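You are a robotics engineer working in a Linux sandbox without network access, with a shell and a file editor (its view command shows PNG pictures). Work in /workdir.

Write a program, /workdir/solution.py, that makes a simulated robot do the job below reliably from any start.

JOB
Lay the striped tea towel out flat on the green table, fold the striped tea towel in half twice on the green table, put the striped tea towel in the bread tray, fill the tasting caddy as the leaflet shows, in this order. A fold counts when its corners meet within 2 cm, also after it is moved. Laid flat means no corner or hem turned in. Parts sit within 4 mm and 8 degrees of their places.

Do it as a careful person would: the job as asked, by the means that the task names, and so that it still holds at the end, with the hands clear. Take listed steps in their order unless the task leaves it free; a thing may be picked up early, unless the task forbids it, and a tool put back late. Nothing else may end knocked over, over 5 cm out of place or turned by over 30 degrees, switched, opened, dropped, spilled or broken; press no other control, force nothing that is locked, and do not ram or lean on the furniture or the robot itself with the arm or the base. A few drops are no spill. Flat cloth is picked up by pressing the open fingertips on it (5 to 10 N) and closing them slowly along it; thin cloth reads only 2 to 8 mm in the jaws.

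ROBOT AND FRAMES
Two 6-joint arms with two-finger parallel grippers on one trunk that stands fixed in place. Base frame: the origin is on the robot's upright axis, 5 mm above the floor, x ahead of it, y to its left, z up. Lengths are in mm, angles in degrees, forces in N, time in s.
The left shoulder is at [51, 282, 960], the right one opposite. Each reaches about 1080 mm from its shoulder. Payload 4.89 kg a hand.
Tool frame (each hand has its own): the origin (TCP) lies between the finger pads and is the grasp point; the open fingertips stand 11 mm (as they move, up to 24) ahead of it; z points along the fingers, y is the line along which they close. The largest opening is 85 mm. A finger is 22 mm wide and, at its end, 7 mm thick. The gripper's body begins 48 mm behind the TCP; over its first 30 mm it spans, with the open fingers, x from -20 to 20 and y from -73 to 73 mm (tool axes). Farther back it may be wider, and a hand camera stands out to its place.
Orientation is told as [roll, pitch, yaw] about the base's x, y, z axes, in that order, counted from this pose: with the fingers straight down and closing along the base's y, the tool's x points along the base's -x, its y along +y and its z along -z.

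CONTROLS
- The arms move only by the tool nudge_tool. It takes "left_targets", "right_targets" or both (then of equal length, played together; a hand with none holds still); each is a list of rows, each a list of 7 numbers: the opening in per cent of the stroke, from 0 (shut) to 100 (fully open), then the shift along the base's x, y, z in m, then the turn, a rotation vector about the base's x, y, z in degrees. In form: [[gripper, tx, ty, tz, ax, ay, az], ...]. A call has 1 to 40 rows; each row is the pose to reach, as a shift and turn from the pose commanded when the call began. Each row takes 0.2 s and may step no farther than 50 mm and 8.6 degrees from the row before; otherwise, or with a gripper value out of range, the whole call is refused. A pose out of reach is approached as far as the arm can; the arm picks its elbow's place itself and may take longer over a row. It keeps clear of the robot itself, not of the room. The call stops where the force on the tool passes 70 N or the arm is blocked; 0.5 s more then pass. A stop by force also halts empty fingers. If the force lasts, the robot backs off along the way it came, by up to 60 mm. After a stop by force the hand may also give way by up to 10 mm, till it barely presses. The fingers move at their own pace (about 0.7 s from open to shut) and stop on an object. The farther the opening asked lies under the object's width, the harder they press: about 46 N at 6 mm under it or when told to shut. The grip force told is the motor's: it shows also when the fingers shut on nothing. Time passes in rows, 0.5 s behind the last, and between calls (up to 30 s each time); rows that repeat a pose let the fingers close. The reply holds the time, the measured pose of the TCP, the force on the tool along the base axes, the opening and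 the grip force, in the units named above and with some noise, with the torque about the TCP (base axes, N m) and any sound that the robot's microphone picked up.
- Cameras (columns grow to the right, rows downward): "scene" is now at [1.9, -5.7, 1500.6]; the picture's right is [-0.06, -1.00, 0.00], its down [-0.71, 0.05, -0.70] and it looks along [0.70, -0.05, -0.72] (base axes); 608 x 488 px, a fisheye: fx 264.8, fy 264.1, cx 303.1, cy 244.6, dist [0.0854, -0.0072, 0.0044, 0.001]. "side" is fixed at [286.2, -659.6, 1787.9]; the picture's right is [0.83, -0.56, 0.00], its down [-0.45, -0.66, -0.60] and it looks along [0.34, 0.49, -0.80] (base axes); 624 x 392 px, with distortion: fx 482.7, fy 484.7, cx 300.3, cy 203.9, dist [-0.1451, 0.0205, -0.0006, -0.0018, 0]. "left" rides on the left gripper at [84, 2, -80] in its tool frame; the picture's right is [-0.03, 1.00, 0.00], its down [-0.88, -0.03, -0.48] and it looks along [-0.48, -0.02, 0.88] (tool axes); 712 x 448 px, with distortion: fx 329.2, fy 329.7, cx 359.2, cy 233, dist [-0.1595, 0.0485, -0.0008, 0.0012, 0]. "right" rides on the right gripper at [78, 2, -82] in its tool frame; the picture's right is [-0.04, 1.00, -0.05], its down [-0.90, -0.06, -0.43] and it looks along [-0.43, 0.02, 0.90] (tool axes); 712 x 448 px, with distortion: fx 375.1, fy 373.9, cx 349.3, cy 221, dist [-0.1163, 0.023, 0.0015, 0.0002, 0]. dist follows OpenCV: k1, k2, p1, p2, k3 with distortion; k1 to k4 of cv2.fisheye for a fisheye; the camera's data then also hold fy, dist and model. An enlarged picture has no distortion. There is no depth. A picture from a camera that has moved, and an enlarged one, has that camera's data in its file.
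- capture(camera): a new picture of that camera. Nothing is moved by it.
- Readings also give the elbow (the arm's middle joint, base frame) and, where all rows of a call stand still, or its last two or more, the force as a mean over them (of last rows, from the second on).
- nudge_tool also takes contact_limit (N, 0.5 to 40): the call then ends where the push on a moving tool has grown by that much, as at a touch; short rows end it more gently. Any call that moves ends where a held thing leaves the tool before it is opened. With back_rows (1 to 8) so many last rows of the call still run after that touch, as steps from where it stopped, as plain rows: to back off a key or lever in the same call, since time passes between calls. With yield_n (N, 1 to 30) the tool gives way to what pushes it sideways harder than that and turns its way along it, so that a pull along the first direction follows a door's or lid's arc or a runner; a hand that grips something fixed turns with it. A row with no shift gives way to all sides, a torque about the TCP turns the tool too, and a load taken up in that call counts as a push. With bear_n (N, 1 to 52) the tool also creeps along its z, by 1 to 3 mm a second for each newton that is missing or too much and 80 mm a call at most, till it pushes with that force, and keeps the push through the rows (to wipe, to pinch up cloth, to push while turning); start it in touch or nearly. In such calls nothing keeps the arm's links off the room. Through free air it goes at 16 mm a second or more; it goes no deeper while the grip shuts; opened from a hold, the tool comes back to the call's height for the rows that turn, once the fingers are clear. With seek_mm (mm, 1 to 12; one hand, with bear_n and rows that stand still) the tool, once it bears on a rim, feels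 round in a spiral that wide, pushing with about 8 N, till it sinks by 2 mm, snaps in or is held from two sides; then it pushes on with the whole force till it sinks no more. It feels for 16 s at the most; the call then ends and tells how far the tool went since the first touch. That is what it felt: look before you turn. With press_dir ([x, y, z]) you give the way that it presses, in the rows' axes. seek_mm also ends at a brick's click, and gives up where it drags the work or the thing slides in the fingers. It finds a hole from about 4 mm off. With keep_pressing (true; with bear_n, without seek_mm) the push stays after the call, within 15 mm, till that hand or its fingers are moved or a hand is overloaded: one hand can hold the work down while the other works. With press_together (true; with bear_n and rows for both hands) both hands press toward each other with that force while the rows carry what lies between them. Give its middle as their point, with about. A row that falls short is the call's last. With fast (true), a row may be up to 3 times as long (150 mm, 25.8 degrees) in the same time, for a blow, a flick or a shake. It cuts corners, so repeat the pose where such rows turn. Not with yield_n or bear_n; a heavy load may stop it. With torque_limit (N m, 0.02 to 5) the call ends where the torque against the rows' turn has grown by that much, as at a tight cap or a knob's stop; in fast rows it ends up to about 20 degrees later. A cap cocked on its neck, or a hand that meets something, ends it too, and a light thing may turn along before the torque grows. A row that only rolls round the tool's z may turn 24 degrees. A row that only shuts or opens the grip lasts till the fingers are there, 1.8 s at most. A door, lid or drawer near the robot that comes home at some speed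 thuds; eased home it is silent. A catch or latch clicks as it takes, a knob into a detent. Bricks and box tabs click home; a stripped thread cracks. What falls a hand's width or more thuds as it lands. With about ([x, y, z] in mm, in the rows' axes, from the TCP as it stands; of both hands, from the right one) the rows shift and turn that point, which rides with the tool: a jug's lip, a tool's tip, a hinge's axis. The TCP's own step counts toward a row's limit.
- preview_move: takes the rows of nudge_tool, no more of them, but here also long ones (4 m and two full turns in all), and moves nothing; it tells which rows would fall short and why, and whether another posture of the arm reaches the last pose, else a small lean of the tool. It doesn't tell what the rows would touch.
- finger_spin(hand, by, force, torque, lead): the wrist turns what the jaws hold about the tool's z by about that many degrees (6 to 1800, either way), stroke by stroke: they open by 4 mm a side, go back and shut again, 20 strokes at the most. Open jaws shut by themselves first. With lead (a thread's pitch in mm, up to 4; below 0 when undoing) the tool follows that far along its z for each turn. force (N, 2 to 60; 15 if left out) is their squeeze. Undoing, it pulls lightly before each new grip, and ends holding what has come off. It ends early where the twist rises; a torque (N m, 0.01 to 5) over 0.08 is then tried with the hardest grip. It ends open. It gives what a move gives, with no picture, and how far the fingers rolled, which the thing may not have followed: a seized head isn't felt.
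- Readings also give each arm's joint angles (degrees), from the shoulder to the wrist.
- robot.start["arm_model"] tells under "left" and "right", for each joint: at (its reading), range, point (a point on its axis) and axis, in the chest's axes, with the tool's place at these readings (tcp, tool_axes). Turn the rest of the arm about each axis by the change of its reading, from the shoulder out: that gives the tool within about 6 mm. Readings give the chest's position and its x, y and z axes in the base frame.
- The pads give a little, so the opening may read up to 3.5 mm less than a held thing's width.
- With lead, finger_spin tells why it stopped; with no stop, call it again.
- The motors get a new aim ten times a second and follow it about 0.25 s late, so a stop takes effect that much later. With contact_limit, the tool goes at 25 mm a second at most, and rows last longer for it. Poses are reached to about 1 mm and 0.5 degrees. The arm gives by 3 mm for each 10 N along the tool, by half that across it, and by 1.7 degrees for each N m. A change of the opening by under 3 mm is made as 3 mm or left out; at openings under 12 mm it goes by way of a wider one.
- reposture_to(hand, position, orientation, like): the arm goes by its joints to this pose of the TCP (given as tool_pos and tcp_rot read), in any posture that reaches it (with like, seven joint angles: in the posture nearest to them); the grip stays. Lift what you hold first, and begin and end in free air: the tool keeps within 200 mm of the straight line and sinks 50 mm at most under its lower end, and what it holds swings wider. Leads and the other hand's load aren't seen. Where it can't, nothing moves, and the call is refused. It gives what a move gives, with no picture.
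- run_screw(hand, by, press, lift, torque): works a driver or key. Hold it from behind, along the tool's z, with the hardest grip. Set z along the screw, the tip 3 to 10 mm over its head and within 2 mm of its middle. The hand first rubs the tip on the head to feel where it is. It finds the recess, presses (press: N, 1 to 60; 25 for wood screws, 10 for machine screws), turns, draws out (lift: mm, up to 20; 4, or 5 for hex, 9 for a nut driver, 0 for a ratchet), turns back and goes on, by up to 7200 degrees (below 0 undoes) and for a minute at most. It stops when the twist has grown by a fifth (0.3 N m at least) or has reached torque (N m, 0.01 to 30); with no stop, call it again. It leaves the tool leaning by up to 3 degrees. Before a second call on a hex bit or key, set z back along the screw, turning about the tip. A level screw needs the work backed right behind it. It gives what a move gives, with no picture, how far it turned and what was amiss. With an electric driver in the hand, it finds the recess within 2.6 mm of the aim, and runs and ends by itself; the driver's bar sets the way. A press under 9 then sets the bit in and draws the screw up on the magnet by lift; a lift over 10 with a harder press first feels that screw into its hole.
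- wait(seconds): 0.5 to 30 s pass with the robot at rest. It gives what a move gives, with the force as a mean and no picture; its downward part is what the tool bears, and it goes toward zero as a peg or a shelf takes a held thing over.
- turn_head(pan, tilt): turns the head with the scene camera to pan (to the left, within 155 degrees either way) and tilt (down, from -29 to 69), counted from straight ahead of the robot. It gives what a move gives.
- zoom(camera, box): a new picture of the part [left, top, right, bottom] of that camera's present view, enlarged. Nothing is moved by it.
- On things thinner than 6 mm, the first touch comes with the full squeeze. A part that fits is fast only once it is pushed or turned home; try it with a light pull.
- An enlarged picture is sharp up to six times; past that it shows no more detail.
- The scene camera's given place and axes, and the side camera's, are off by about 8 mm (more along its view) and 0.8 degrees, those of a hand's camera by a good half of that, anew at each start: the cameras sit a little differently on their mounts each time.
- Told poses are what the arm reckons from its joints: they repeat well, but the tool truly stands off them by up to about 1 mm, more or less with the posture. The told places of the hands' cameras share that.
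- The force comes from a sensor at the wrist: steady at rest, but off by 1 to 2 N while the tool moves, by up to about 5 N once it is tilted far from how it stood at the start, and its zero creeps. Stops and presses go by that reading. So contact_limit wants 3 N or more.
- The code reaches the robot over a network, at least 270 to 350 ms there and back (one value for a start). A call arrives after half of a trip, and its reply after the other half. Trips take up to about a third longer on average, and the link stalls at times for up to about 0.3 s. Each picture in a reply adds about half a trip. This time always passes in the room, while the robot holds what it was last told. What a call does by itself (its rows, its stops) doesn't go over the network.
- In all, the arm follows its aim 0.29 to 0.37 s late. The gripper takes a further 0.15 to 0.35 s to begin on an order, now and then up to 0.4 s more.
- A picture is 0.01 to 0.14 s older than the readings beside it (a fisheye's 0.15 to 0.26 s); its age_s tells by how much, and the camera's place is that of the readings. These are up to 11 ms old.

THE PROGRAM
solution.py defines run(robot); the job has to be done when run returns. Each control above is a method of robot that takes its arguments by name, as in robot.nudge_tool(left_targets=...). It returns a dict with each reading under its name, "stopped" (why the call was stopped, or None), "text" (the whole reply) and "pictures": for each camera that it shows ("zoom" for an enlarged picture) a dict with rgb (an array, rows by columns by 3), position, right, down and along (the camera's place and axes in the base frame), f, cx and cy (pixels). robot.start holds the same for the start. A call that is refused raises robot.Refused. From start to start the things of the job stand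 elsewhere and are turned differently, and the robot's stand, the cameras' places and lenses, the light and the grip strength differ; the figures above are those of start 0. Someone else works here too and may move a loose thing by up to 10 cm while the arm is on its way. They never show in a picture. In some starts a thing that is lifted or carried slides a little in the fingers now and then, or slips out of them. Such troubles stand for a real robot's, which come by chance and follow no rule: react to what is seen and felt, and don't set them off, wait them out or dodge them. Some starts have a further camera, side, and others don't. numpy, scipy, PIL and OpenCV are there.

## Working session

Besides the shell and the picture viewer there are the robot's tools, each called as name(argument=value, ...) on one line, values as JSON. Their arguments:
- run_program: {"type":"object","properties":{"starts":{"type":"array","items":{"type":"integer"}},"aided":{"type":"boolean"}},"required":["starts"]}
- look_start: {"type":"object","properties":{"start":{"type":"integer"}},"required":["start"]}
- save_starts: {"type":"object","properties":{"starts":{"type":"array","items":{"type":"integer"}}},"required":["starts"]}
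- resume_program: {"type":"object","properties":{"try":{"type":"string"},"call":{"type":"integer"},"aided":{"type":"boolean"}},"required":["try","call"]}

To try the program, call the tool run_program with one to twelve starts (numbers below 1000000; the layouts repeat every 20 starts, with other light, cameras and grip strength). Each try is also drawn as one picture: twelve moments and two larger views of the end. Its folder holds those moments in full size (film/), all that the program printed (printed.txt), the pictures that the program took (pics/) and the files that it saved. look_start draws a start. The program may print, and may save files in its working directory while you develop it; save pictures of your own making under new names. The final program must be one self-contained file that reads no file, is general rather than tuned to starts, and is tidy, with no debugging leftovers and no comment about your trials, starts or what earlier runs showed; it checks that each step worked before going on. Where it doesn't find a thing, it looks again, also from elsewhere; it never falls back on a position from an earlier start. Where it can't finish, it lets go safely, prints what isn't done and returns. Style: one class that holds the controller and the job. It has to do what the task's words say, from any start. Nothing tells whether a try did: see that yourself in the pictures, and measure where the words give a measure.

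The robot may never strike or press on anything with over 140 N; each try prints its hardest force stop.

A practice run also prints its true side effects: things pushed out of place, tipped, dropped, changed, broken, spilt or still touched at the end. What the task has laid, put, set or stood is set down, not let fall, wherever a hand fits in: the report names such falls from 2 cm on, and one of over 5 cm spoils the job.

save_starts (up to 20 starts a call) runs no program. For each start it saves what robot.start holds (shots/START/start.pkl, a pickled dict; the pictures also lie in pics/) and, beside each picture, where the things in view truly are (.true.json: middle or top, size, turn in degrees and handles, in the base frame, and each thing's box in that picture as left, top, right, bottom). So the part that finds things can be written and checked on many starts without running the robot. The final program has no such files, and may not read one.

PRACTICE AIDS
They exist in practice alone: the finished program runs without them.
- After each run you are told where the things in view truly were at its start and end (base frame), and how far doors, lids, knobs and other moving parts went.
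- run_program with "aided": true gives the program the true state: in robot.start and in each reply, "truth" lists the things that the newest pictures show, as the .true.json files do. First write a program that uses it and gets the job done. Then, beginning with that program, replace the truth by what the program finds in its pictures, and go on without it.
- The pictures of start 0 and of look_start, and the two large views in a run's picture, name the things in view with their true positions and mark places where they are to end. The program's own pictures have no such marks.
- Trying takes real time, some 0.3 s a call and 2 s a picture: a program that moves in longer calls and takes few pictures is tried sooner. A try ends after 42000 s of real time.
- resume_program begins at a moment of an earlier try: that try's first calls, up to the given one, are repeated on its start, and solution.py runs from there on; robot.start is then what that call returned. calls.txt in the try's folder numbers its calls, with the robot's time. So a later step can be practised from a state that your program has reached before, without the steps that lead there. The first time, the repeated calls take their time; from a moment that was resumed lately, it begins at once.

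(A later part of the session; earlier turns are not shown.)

View /workdir/v/s0.png

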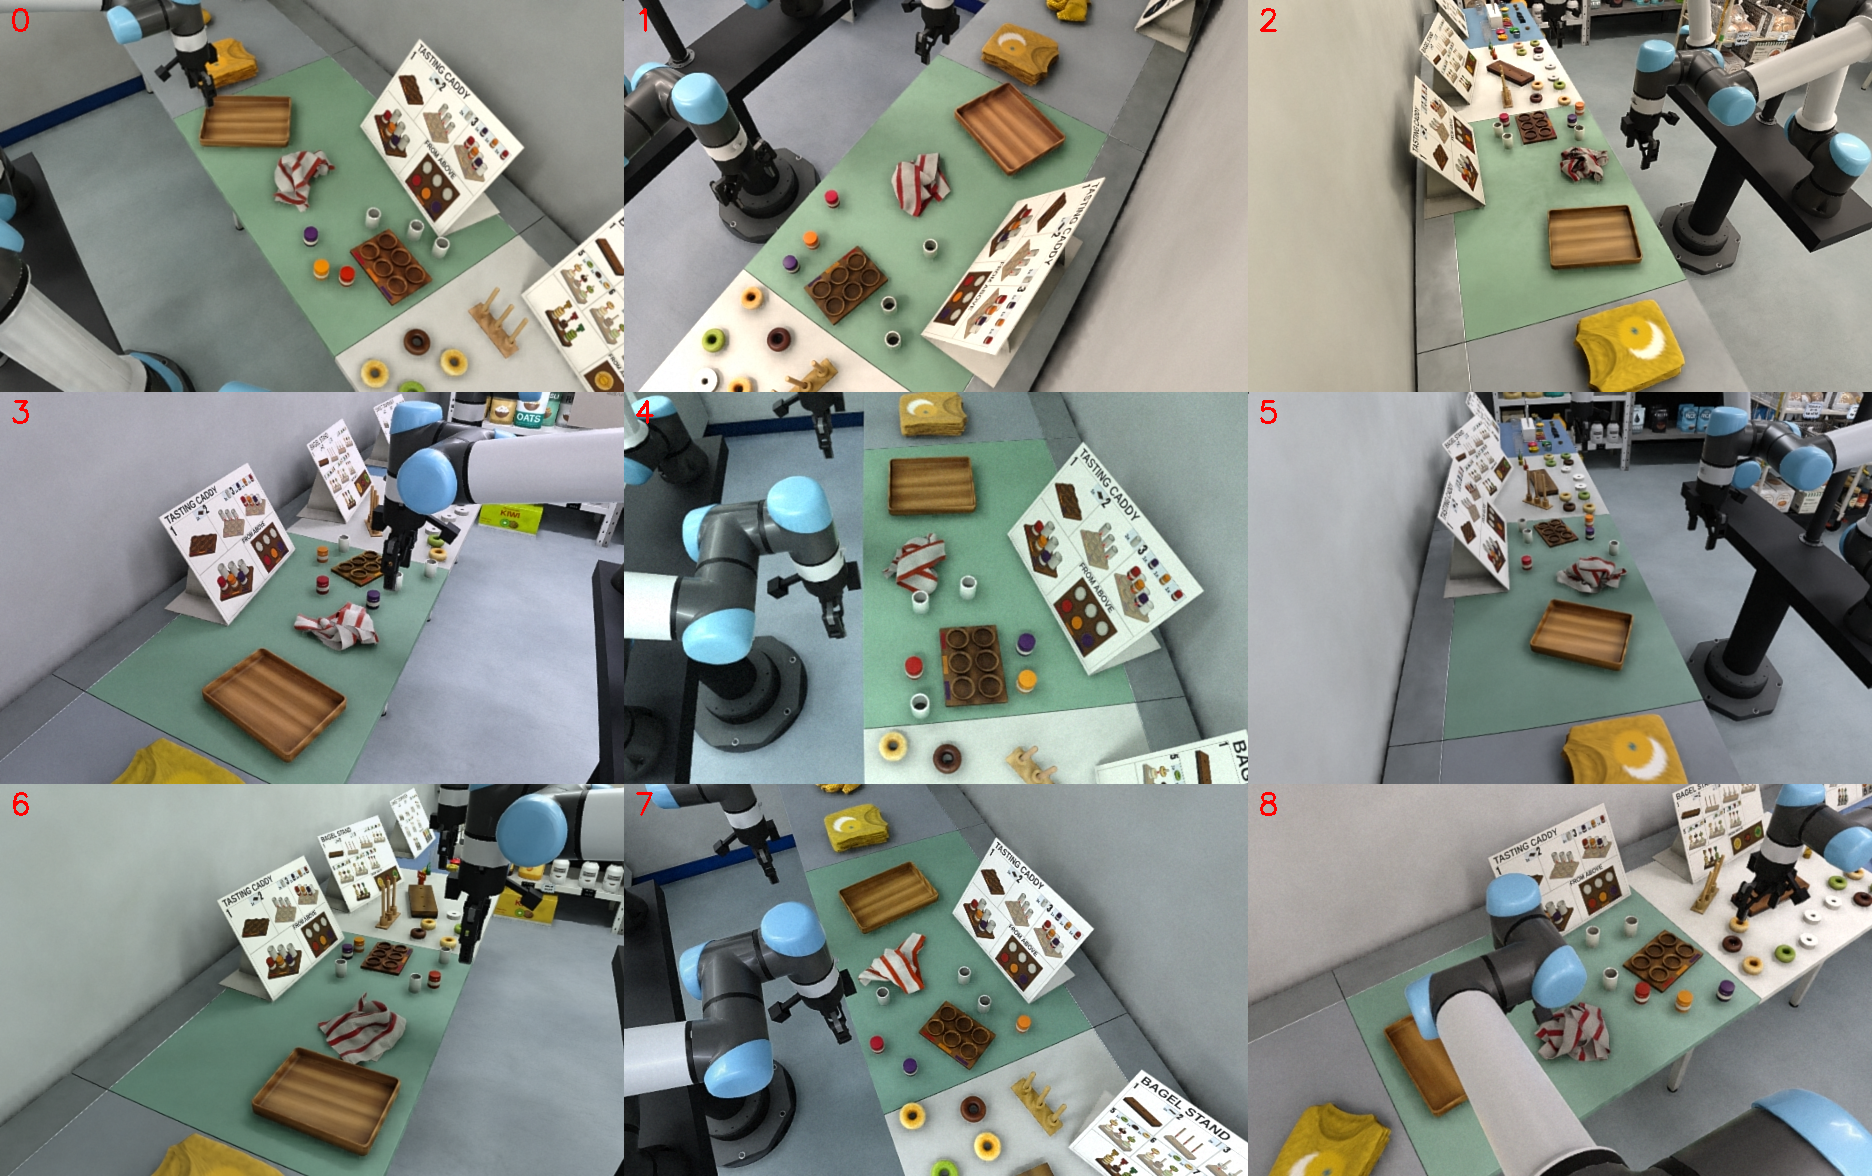

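View /workdir/v/s1.png

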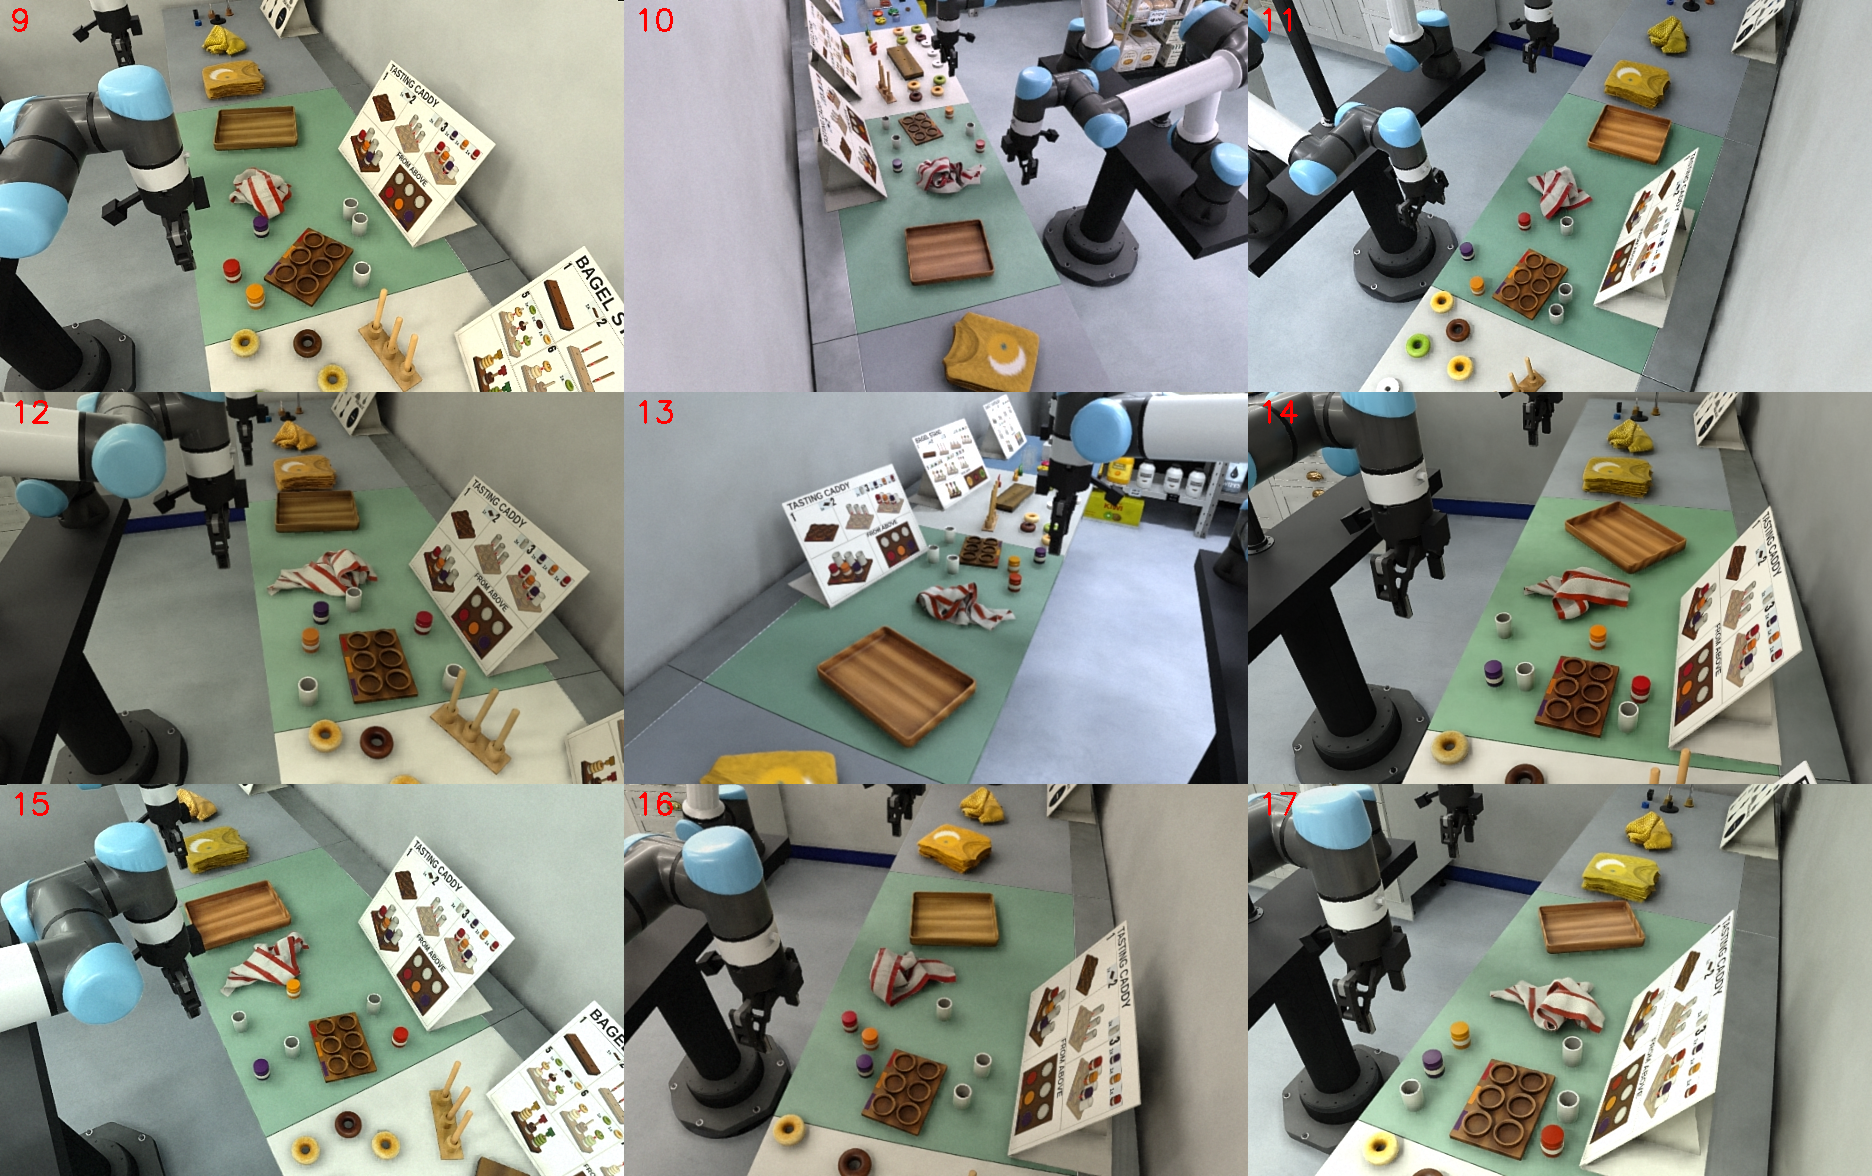

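```bash
cd /workdir && cat > lib0.py <<'E'
import numpy as np, cv2, pickle, time, os
from scipy.spatial.transform import Rotation as Rot
R0=np.diag([-1.,1,-1])
def rpy(r=0,p=0,y=0): return Rot.from_euler('xyz',[r,p,y],degrees=True).as_matrix()@R0
class B:
    def __init__(s,robot):
        s.r=robot; s.last=robot.start; s.n=0
        s.cmd={h:s.pose(h) for h in ('left','right')}
        s.grip={h:(100. if s.last[h+'_finger_gap']>80 else (0. if s.last[h+'_gripper_force']>5 else s.last[h+'_finger_gap']/.85)) for h in ('left','right')}
    def pose(s,h): return np.array(s.last[h+'_tool_pos'],float), rpy(*s.last[h+'_tcp_rot'])
    def move(s,goals,step=40,turn=8,hold=0,**kw):
        """goals: {hand:(pos,R,grip)}"""
        G={}
        n=1
        for h,(p,R,g) in goals.items():
            p0,Ra=s.cmd[h]
            p=p0 if p is None else np.array(p,float); R=Ra if R is None else R
            rv=Rot.from_matrix(R@Ra.T).as_rotvec(degrees=True)
            G[h]=(p-p0,rv,s.grip[h] if g is None else g,p,R)
            n=max(n,int(np.ceil(np.linalg.norm(p-p0)/step)),int(np.ceil(np.linalg.norm(rv)/turn)))
        n=min(n,40-hold)
        a={h+'_targets':[[float(g)]+list(map(float,d*min(k,n)/n))+list(map(float,rv*min(k,n)/n)) for k in range(1,n+1+hold)] for h,(d,rv,g,_,_) in G.items()}
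        t=time.time()
        s.last=s.r.nudge_tool(**a,**kw)
        for h,(d,rv,g,p,R) in G.items():
            s.grip[h]=g
            s.cmd[h]=(p,R)
            if s.last['stopped'] or np.linalg.norm(s.pose(h)[0]-p)>3: s.cmd[h]=s.pose(h)
            print('move',h,np.round(p),'->',s.last[h+'_tool_pos'],s.last[h+'_tcp_rot'],'F',s.last[h+'_wrist_force'],'gap',s.last[h+'_finger_gap'],s.last['stopped'],list(s.last.get('pictures',{})),'t',s.last['clock'],round(time.time()-t,1))
        return s.last
    def pic(s,cam,box=None,name=None):
        t=time.time()
        r=s.r.capture(camera=cam) if box is None else s.r.zoom(camera=cam,box=[int(b) for b in box])
        p=r['pictures'][cam if box is None else 'zoom']
        s.n+=1
        pickle.dump(r,open(f'{name or "p%02d"%s.n}.pkl','wb'))
        print('pic',s.n,cam,box,p['rgb'].shape,round(time.time()-t,1))
        if 'truth' in r: s.truth=r['truth']
        return p
    def towel(s):
        T=s.truth['things'] if isinstance(s.truth,dict) else s.truth
        return [t for t in T if 'towel' in t['name']][0]
def proj(c,P):
    P=np.atleast_2d(np.array(P,float))
    R=np.array([c['right'],c['down'],c['along']]); q=(P-c['position'])@R.T
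    K=np.array([[c['f'],0,c['cx']],[0,c.get('fy',c['f']),c['cy']],[0,0,1]])
    if c.get('model')=='fisheye': return cv2.fisheye.projectPoints(q[None],np.zeros(3),np.zeros(3),K,np.array(c['dist'],float))[0][0]
    return cv2.projectPoints(q,np.zeros(3),np.zeros(3),K,np.array(c.get('dist',np.zeros(5)),float))[0][:,0]
E
cat > solution.py <<'E'
import sys,os
sys.path.insert(0,'/workdir')
from lib0 import *
def run(robot):
    print(os.getcwd(),os.listdir('.'),__file__)
    b=B(robot)
    print(robot.start['truth'])
    p=b.pic('scene',[250,125,365,212]); print({k:v for k,v in p.items() if k!='rgb'})
    r=b.move({'left':([800,60,960],rpy(0,15,0),100),'right':([800,-330,960],rpy(0,15,0),100)})
    print(r['text'])
    b.pic('left'); b.pic('right')
    p=b.pic('left',[200,20,520,270]); print({k:v for k,v in p.items() if k!='rgb'})
    b.pic('right',[250,20,570,270])
    r=b.move({'left':([772,56,860],rpy(0,0,0),60),'right':([500,-400,1000],rpy(0,0,0),100)})
    b.move({'left':([772,56,785],None,60)},step=20)
    b.move({'left':(None,None,0)})
    b.move({'left':([740,56,1150],None,0)})
    b.pic('scene'); print(b.towel())
    b.pic('scene',[215,100,335,260])
    b.pic('left')
E
```

```text
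(no output)
```

run_program(starts=[0], aided=true)

```text
start 0: the program crashed; ended at 1 s after 2 calls; force stops 0; side effects: none; picture: runs/002_start0/film.png
truly, at the start (base frame, mm): striped tea towel middle [772.0, 56.0, 761.0], its own corners [[882.0, 35.0, 736.0], [822.0, 92.0, 739.0], [730.0, -36.0, 736.0], [674.0, 41.0, 758.0]], 15% lying open; green table top [872.0, 38.0, 735.0], turned -92.0 degrees; bread tray top [768.0, 340.0, 740.0], turned -126.0 degrees; strawberry jam jar middle [692.0, -264.0, 757.0], turned -157.0 degrees; spoon pot middle [850.0, -169.0, 759.0], turned 168.0 degrees; marmalade jar middle [652.0, -214.0, 757.0], turned -177.0 degrees; spoon pot middle [916.0, -262.0, 759.0], turned -167.0 degrees; blueberry jam jar middle [685.0, -122.0, 757.0], turned -146.0 degrees; spoon pot middle [934.0, -337.0, 759.0], turned -165.0 degrees; bread tray middle [768.0, 340.0, 750.0], turned -126.0 degrees; collar middle [632.0, -658.0, 742.0], turned -168.0 degrees; collar middle [589.0, -791.0, 742.0], turned 173.0 degrees; green tea mini bagel middle [638.0, -569.0, 747.0], turned 57.0 degrees; plain mini bagel middle [601.0, -485.0, 747.0], turned -170.0 degrees
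truly, at the end (base frame, mm): striped tea towel middle [772.0, 56.0, 761.0], its own corners [[882.0, 35.0, 736.0], [822.0, 92.0, 739.0], [730.0, -36.0, 736.0], [674.0, 41.0, 758.0]], 15% lying open; green table top [872.0, 38.0, 735.0], turned -92.0 degrees; bread tray top [768.0, 340.0, 740.0], turned -126.0 degrees; strawberry jam jar middle [692.0, -264.0, 757.0], turned -157.0 degrees; spoon pot middle [850.0, -169.0, 759.0], turned 168.0 degrees; marmalade jar middle [652.0, -214.0, 757.0], turned -177.0 degrees; spoon pot middle [916.0, -262.0, 759.0], turned -167.0 degrees; blueberry jam jar middle [685.0, -122.0, 757.0], turned -146.0 degrees; spoon pot middle [934.0, -337.0, 759.0], turned -165.0 degrees; bread tray middle [768.0, 340.0, 750.0], turned -126.0 degrees; collar middle [632.0, -658.0, 742.0], turned -168.0 degrees; collar middle [589.0, -791.0, 742.0], turned 173.0 degrees; green tea mini bagel middle [638.0, -569.0, 747.0], turned 57.0 degrees; plain mini bagel middle [601.0, -485.0, 747.0], turned -170.0 degrees
foot_top_z': [735.0, 778.0]}, {'name': 'spoon pot', 'centre': [850.0, -169.0, 759.0], 'size': [36.0, 36.0, 48.0], 'yaw': 168.0, 'tilt': 0, 'foot_top_z': [735.0, 783.0]}, {'name': 'marmalade jar', 'centre': [652.0, -214.0, 757.0], 'size': [37.0, 37.0, 43.0], 'yaw': -177.0, 'tilt': 0, 'foot_top_z': [735.0, 778.0]}, {'name': 'spoon pot', 'centre': [916.0, -262.0, 759.0], 'size': [36.0, 36.0, 48.0], 'yaw': -167.0, 'tilt': 0, 'foot_top_z': [735.0, 783.0]}, {'name': 'blueberry jam jar', 'centre': [685.0, -122.0, 757.0], 'size': [37.0, 37.0, 43.0], 'yaw': -146.0, 'tilt': 0, 'foot_top_z': [735.0, 778.0]}, {'name': 'spoon pot', 'centre': [934.0, -337.0, 759.0], 'size': [36.0, 36.0, 48.0], 'yaw': -165.0, 'tilt': 0, 'foot_top_z': [735.0, 783.0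]}, {'name': 'bread tray', 'centre': [768.0, 340.0, 750.0], 'size': [202.0, 268.0, 30.0], 'yaw': -126.0, 'tilt': 0, 'foot_top_z': [735.0, 765.0]}, {'name': 'collar', 'centre': [632.0, -658.0, 742.0], 'size': [54.0, 54.0, 15.0], 'yaw': -168.0, 'tilt': 0, 'foot_top_z': [735.0, 750.0]}, {'name': 'collar', 'centre': [589.0, -791.0, 742.0], 'size': [54.0, 54.0, 15.0], 'yaw': 173.0, 'tilt': 0, 'foot_top_z': [735.0, 750.0]}, {'name': 'green tea mini bagel', 'centre': [638.0, -569.0, 747.0], 'size': [62.0, 59.0, 23.0], 'yaw': 57.0, 'tilt': 0, 'foot_top_z': [735.0, 758.0]}, {'name': 'plain mini bagel', 'centre': [601.0, -485.0, 747.0], 'size': [62.0, 59.0, 23.0], 'yaw': -170.0, 'tilt': 0, 'foot_top_z': [735.0, 758.0]}]
pic 1 scene [250, 125, 365, 212] (608, 608, 3) 0.9
{'position': array([   1.8,   -5.7, 1500.6]), 'right': array([-0.0646, -0.9979,  0.    ]), 'down': array([-0.7141,  0.0462, -0.6985]), 'along': array([ 0.6971, -0.0451, -0.7156]), 'f': 1311.2, 'cx': 279.8, 'cy': 702.5, 'age_s': 0.2}
Traceback (most recent call last):
  File "solution.py", line 9, in run
    r=b.move({'left':([800,60,960],rpy(0,15,0),100),'right':([800,-330,960],rpy(0,15,0),100)})
  File "/workdir/lib0.py", line 24, in move
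    s.last=s.r.nudge_tool(**a,**kw)
           ~~~~~~~~~~~~~~^^^^^^^^^^
Refused: 13.735714285714282 is not a number from -1.5 to 1.5
```

```bash
cd /workdir && sed -i 's|list(map(float,d\*min(k,n)/n))|list(map(float,d/1000*min(k,n)/n))|' lib0.py && sed -i "/print(robot.start\['truth'\])/d" solution.py && head -c 300 runs/002_start0/printed.txt; ls -R runs/002_start0
```

```text
/workdir/runs/002_start0 ['.link', 'solution.py', 'printed.txt', 'pics'] solution.py
[{'name': 'striped tea towel', 'centre': [772.0, 56.0, 761.0], 'corners': [[715.0, -33.0, 736.0], [887.0, 49.0, 736.0], [824.0, 114.0, 765.0], [674.0, 41.0, 758.0]], 'top_z': 819.0, 'own_corners': [[882.0, 35.0, 736runs/002_start0:
calls.txt
film
film.png
p01.pkl
pics
printed.txt
solution.py

runs/002_start0/film:
00_0s.png
01_0s.png
02_0s.png
03_0s.png
04_0s.png
05_0s.png
06_1s.png
07_1s.png
08_1s.png
09_1s.png
10_1s.png
11_1s.png

runs/002_start0/pics:
000_left.json
000_left.png
000_right.json
000_right.png
000_scene.json
000_scene.png
000_side.json
000_side.png
001_zoom.json
001_zoom.png
```

run_program(starts=[0], aided=true)

```text
start 0: the program ran to its end; ended at 21 s after 13 calls; force stops 0; side effects: tea towel is still touched; picture: runs/003_start0/film.png
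truly, at the start (base frame, mm): striped tea towel middle [772.0, 56.0, 761.0], its own corners [[882.0, 35.0, 736.0], [822.0, 92.0, 739.0], [730.0, -36.0, 736.0], [674.0, 41.0, 758.0]], 15% lying open; green table top [872.0, 38.0, 735.0], turned -92.0 degrees; bread tray top [768.0, 340.0, 740.0], turned -126.0 degrees; strawberry jam jar middle [692.0, -264.0, 757.0], turned -157.0 degrees; spoon pot middle [850.0, -169.0, 759.0], turned 168.0 degrees; marmalade jar middle [652.0, -214.0, 757.0], turned -177.0 degrees; spoon pot middle [916.0, -262.0, 759.0], turned -167.0 degrees; blueberry jam jar middle [685.0, -122.0, 757.0], turned -146.0 degrees; spoon pot middle [934.0, -337.0, 759.0], turned -165.0 degrees; bread tray middle [768.0, 340.0, 750.0], turned -126.0 degrees; collar middle [632.0, -658.0, 742.0], turned -168.0 degrees; collar middle [589.0, -791.0, 742.0], turned 173.0 degrees; green tea mini bagel middle [638.0, -569.0, 747.0], turned 57.0 degrees; plain mini bagel middle [601.0, -485.0, 747.0], turned -170.0 degrees
truly, at the end (base frame, mm): striped tea towel middle [718.0, 57.0, 1029.0], its own corners [[816.0, 22.0, 975.0], [719.0, 122.0, 916.0], [694.0, 35.0, 888.0], [723.0, -45.0, 1004.0]], 19% lying open; green table top [872.0, 38.0, 735.0], turned -92.0 degrees; bread tray top [768.0, 340.0, 740.0], turned -126.0 degrees; strawberry jam jar middle [692.0, -264.0, 757.0], turned -157.0 degrees; spoon pot middle [850.0, -169.0, 759.0], turned 168.0 degrees; marmalade jar middle [652.0, -214.0, 757.0], turned -177.0 degrees; spoon pot middle [916.0, -262.0, 759.0], turned -167.0 degrees; blueberry jam jar middle [685.0, -122.0, 757.0], turned -146.0 degrees; spoon pot middle [934.0, -337.0, 759.0], turned -165.0 degrees; plain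 mini bagel middle [601.0, -485.0, 747.0], turned -170.0 degrees; green tea mini bagel middle [638.0, -569.0, 747.0], turned 57.0 degrees; cocoa mini bagel middle [725.0, -485.0, 747.0], turned -84.0 degrees; collar middle [632.0, -658.0, 742.0], turned -168.0 degrees; plain mini bagel middle [761.0, -569.0, 747.0], turned -140.0 degrees; tasting caddy middle [806.0, -296.0, 746.0], turned -93.0 degrees

move left [800.  60. 960.] -> [799.9, 59.1, 960.7] [0.0, 14.7, 0.0] F [0.4, 0.3, 0.8] gap 85.1 None [] t 4.1 3.4
move right [ 800. -330.  960.] -> [799.8, -329.6, 959.9] [-0.1, 14.8, 0.1] F [0.1, 0.5, 0.5] gap 85.1 None [] t 4.1 3.4
clock: 4.1
left_tool_pos: [799.9, 59.1, 960.7]
left_tcp_rot: [0.0, 14.7, 0.0]
left_wrist_force: [0.4, 0.3, 0.8]
left_ft_torque: [0.0, 0.03, 0.03]
left_finger_gap: 85.1
left_gripper_force: 0.0
left_joint angles: [15.5, 66.9, 0.0, 9.3, 62.0, 86.1, 15.0]
left_elbow: [434.9, 309.1, 1126.0]
right_tool_pos: [799.8, -329.6, 959.9]
right_tcp_rot: [-0.1, 14.8, 0.1]
right_wrist_force: [0.1, 0.5, 0.5]
right_ft_torque: [-0.04, -0.04, -0.01]
right_finger_gap: 85.1
right_gripper_force: 0.0
right_joint angles: [-3.1, 46.5, 0.0, 48.3, 80.0, 90.9, -3.1]
right_elbow: [367.9, -430.1, 1252.1]
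left joints allow a turn about the tool's z of: [190.0, -160.0]
right joints allow a turn about the tool's z of: [170.0, -170.0]
chest position: [-0.3, -0.1, 960.0]
chest axes: [[1.0, 0.0002, 0.0], [-0.0002, 1.0, 0.0], [0.0, 0.0, 1.0]]
head pan, tilt: [-3.7, 45.7]
pic 2 left None (448, 712, 3) 0.8
pic 3 right None (448, 712, 3) 0.9
pic 4 left [200, 20, 520, 270] (449, 712, 3) 0.7
{'position': array([ 739. ,   62.5, 1060.3]), 'right': array([ 0.0335,  0.9994, -0.0098]), 'down': array([ 0.9702, -0.0301,  0.2404]), 'along': array([ 0.2399, -0.0176, -0.9706]), 'f': 539.9, 'cx': 355.4, 'cy': 385.6, 'age_s': 0.103}
pic 5 right [250, 20, 570, 270] (449, 712, 3) 1.0
move left [772.  56. 860.] -> [772.0, 55.6, 859.8] [0.0, -0.1, -0.1] F [-0.2, 0.0, 0.3] gap 51.1 None [] t 8.7 2.3
move right [ 500. -400. 1000.] -> [499.7, -400.2, 999.4] [0.2, 0.1, 0.1] F [-0.1, -0.3, 0.3] gap 85.1 None [] t 8.7 2.3
move left [772.  56. 785.] -> [771.6, 56.2, 785.1] [0.0, -0.1, -0.1] F [-0.1, 0.1, 0.9] gap 51.1 None [] t 10.4 4.1
move left [772.  56. 785.] -> [771.6, 56.1, 785.3] [-0.1, -0.1, -0.1] F [0.1, 0.0, 0.7] gap 2.9 None [] t 16.3 33.5
move left [ 740.   56. 1150.] -> [740.0, 56.2, 1150.0] [-0.1, -0.2, -0.1] F [0.1, 0.1, -0.5] gap 2.9 None [] t 19.3 15.9
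pic 6 scene None (488, 608, 3) 2.3
{'name': 'striped tea towel', 'centre': [721.0, 59.0, 1029.0], 'corners': [[728.0, -44.0, 1004.0], [819.0, 37.0, 976.0], [707.0, 158.0, 996.0], [609.0, 71.0, 989.0]], 'top_z': 1152.0, 'own_corners': [[815.0, 23.0, 975.0], [726.0, 128.0, 918.0], [710.0, 46.0, 890.0], [728.0, -44.0, 1004.0]], 'lies_open': 0.18}
pic 7 scene [215, 100, 335, 260] (608, 608, 3) 2.7
pic 8 left None (448, 712, 3) 2.8
```

```bash
cd /workdir && cat > m.py <<'E'
#!/usr/bin/env python3
# montage: m.py out cols height files...
import sys,cv2,numpy as np
out,cols,H=sys.argv[1],int(sys.argv[2]),int(sys.argv[3])
ims=[]
for f in sys.argv[4:]:
    im=cv2.imread(f); 
    if im is None: continue
    im=cv2.resize(im,(int(im.shape[1]*H/im.shape[0]),H),interpolation=cv2.INTER_AREA if H<im.shape[0] else cv2.INTER_CUBIC)
    p=f.split('/'); cv2.putText(im,(p[1][:14]+' ' if p[0]=='runs' else '')+p[-1][:-4],(3,13),0,.45,(255,0,255),1); ims.append(im)
rows=[np.hstack(ims[i:i+cols]) for i in range(0,len(ims),cols)]
W=max(r.shape[1] for r in rows)
cv2.imwrite(out,np.vstack([np.pad(r,((0,0),(0,W-r.shape[1]),(0,0))) for r in rows]))
E
chmod +x m.py; ./m.py v/a.png 3 450 runs/003_start0/pics/00[1-9]*.png runs/003_start0/film/11*; cat runs/003_start0/calls.txt | cut -c1-150
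```

```text
1 0.2 s zoom
2 4.1 s nudge_tool
3 4.5 s capture
4 5.0 s capture
5 5.4 s zoom
6 6.0 s zoom
7 8.7 s nudge_tool
8 10.4 s nudge_tool
9 16.3 s nudge_tool
10 19.3 s nudge_tool
11 19.6 s capture
12 20.1 s zoom
13 20.6 s capture
```

View /workdir/v/a.png

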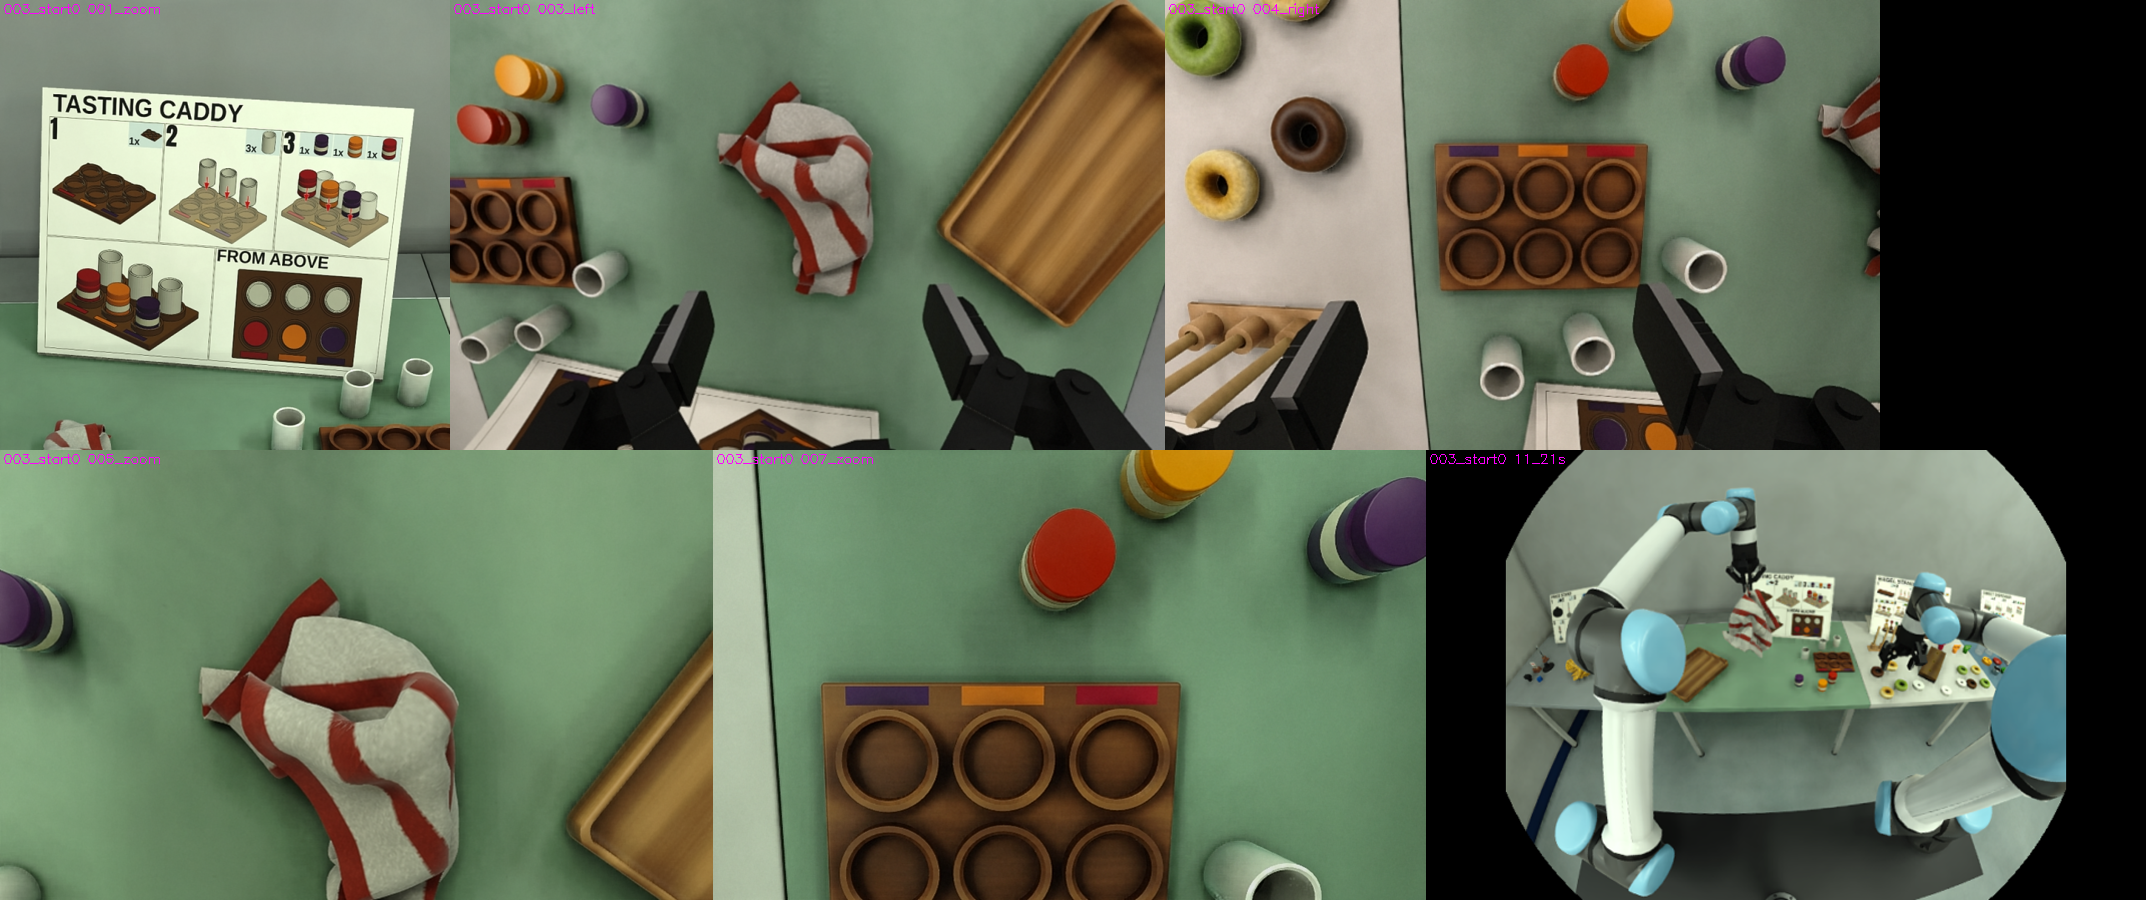

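```bash
cd /workdir && cat >> lib0.py <<'E'
def pinch(b,h,xy,zt,R,opening=40,n=7,rows=8):
    b.move({h:([xy[0],xy[1],zt+45],R,opening)})
    b.move({h:([xy[0],xy[1],zt+10],R,opening)},step=5,contact_limit=4)
    t=time.time()
    b.last=b.r.nudge_tool(**{h+'_targets':[[opening,0,0,0,0,0,0]]*2+[[opening*(1-k/rows),0,0,0,0,0,0] for k in range(1,rows+1)]+[[0,0,0,0,0,0,0]]*2},bear_n=n)
    b.grip[h]=0; b.cmd[h]=(b.pose(h)[0],R)
    print('pinch',b.last[h+'_tool_pos'],b.last[h+'_wrist_force'],b.last[h+'_finger_gap'],b.last['stopped'],b.last['clock'],round(time.time()-t,1))
def zoomat(b,cam,c,P,rad):
    q=proj(c,np.array(P)+rad*np.array([[1,0,0],[-1,0,0],[0,1,0],[0,-1,0],[0,0,1],[0,0,-1]]))
    H,W=c['rgb'].shape[:2]
    return b.pic(cam,[max(0,q[:,0].min()),max(0,q[:,1].min()),min(W,q[:,0].max()),min(H,q[:,1].max())])
E
cat > solution.py <<'E'
import sys,os
sys.path.insert(0,'/workdir')
from lib0 import *
def run(robot):
    t0=time.time()
    b=B(robot); b.truth=robot.start['truth']
    zt=[t for t in b.truth if 'jar' in t['name']][0]['foot_top_z'][0]
    robot.turn_head(pan=0,tilt=35)
    sc=b.pic('scene')
    T=b.towel(); c=np.array(T['own_corners'][2]); m=np.array(T['centre'])
    d=(m-c)[:2]; d/=np.linalg.norm(d); p=c[:2]+d*18
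    b.move({'left':([p[0],p[1],zt+150],rpy(0,0,0),40),'right':([500,-450,1000],rpy(0,0,0),100)})
    pinch(b,'left',p,zt,rpy(0,0,0))
    b.pic('left')
    b.move({'left':([700,m[1],zt+520],None,0),'right':([700,m[1]-330,zt+250],rpy(0,0,90)@R0@rpy(0,-62,0),100)})
    for k in range(2):
        zoomat(b,'scene',sc,[700,m[1],zt+280],270); print(b.towel()['own_corners'])
        b.pic('right'); print(b.towel()['own_corners'])
        if k==0: b.move({'left':(None,rpy(0,0,-90),0)})
    print(time.strftime('%X',time.localtime(t0)),time.strftime('%X'))
E
```

```text
(no output)
```

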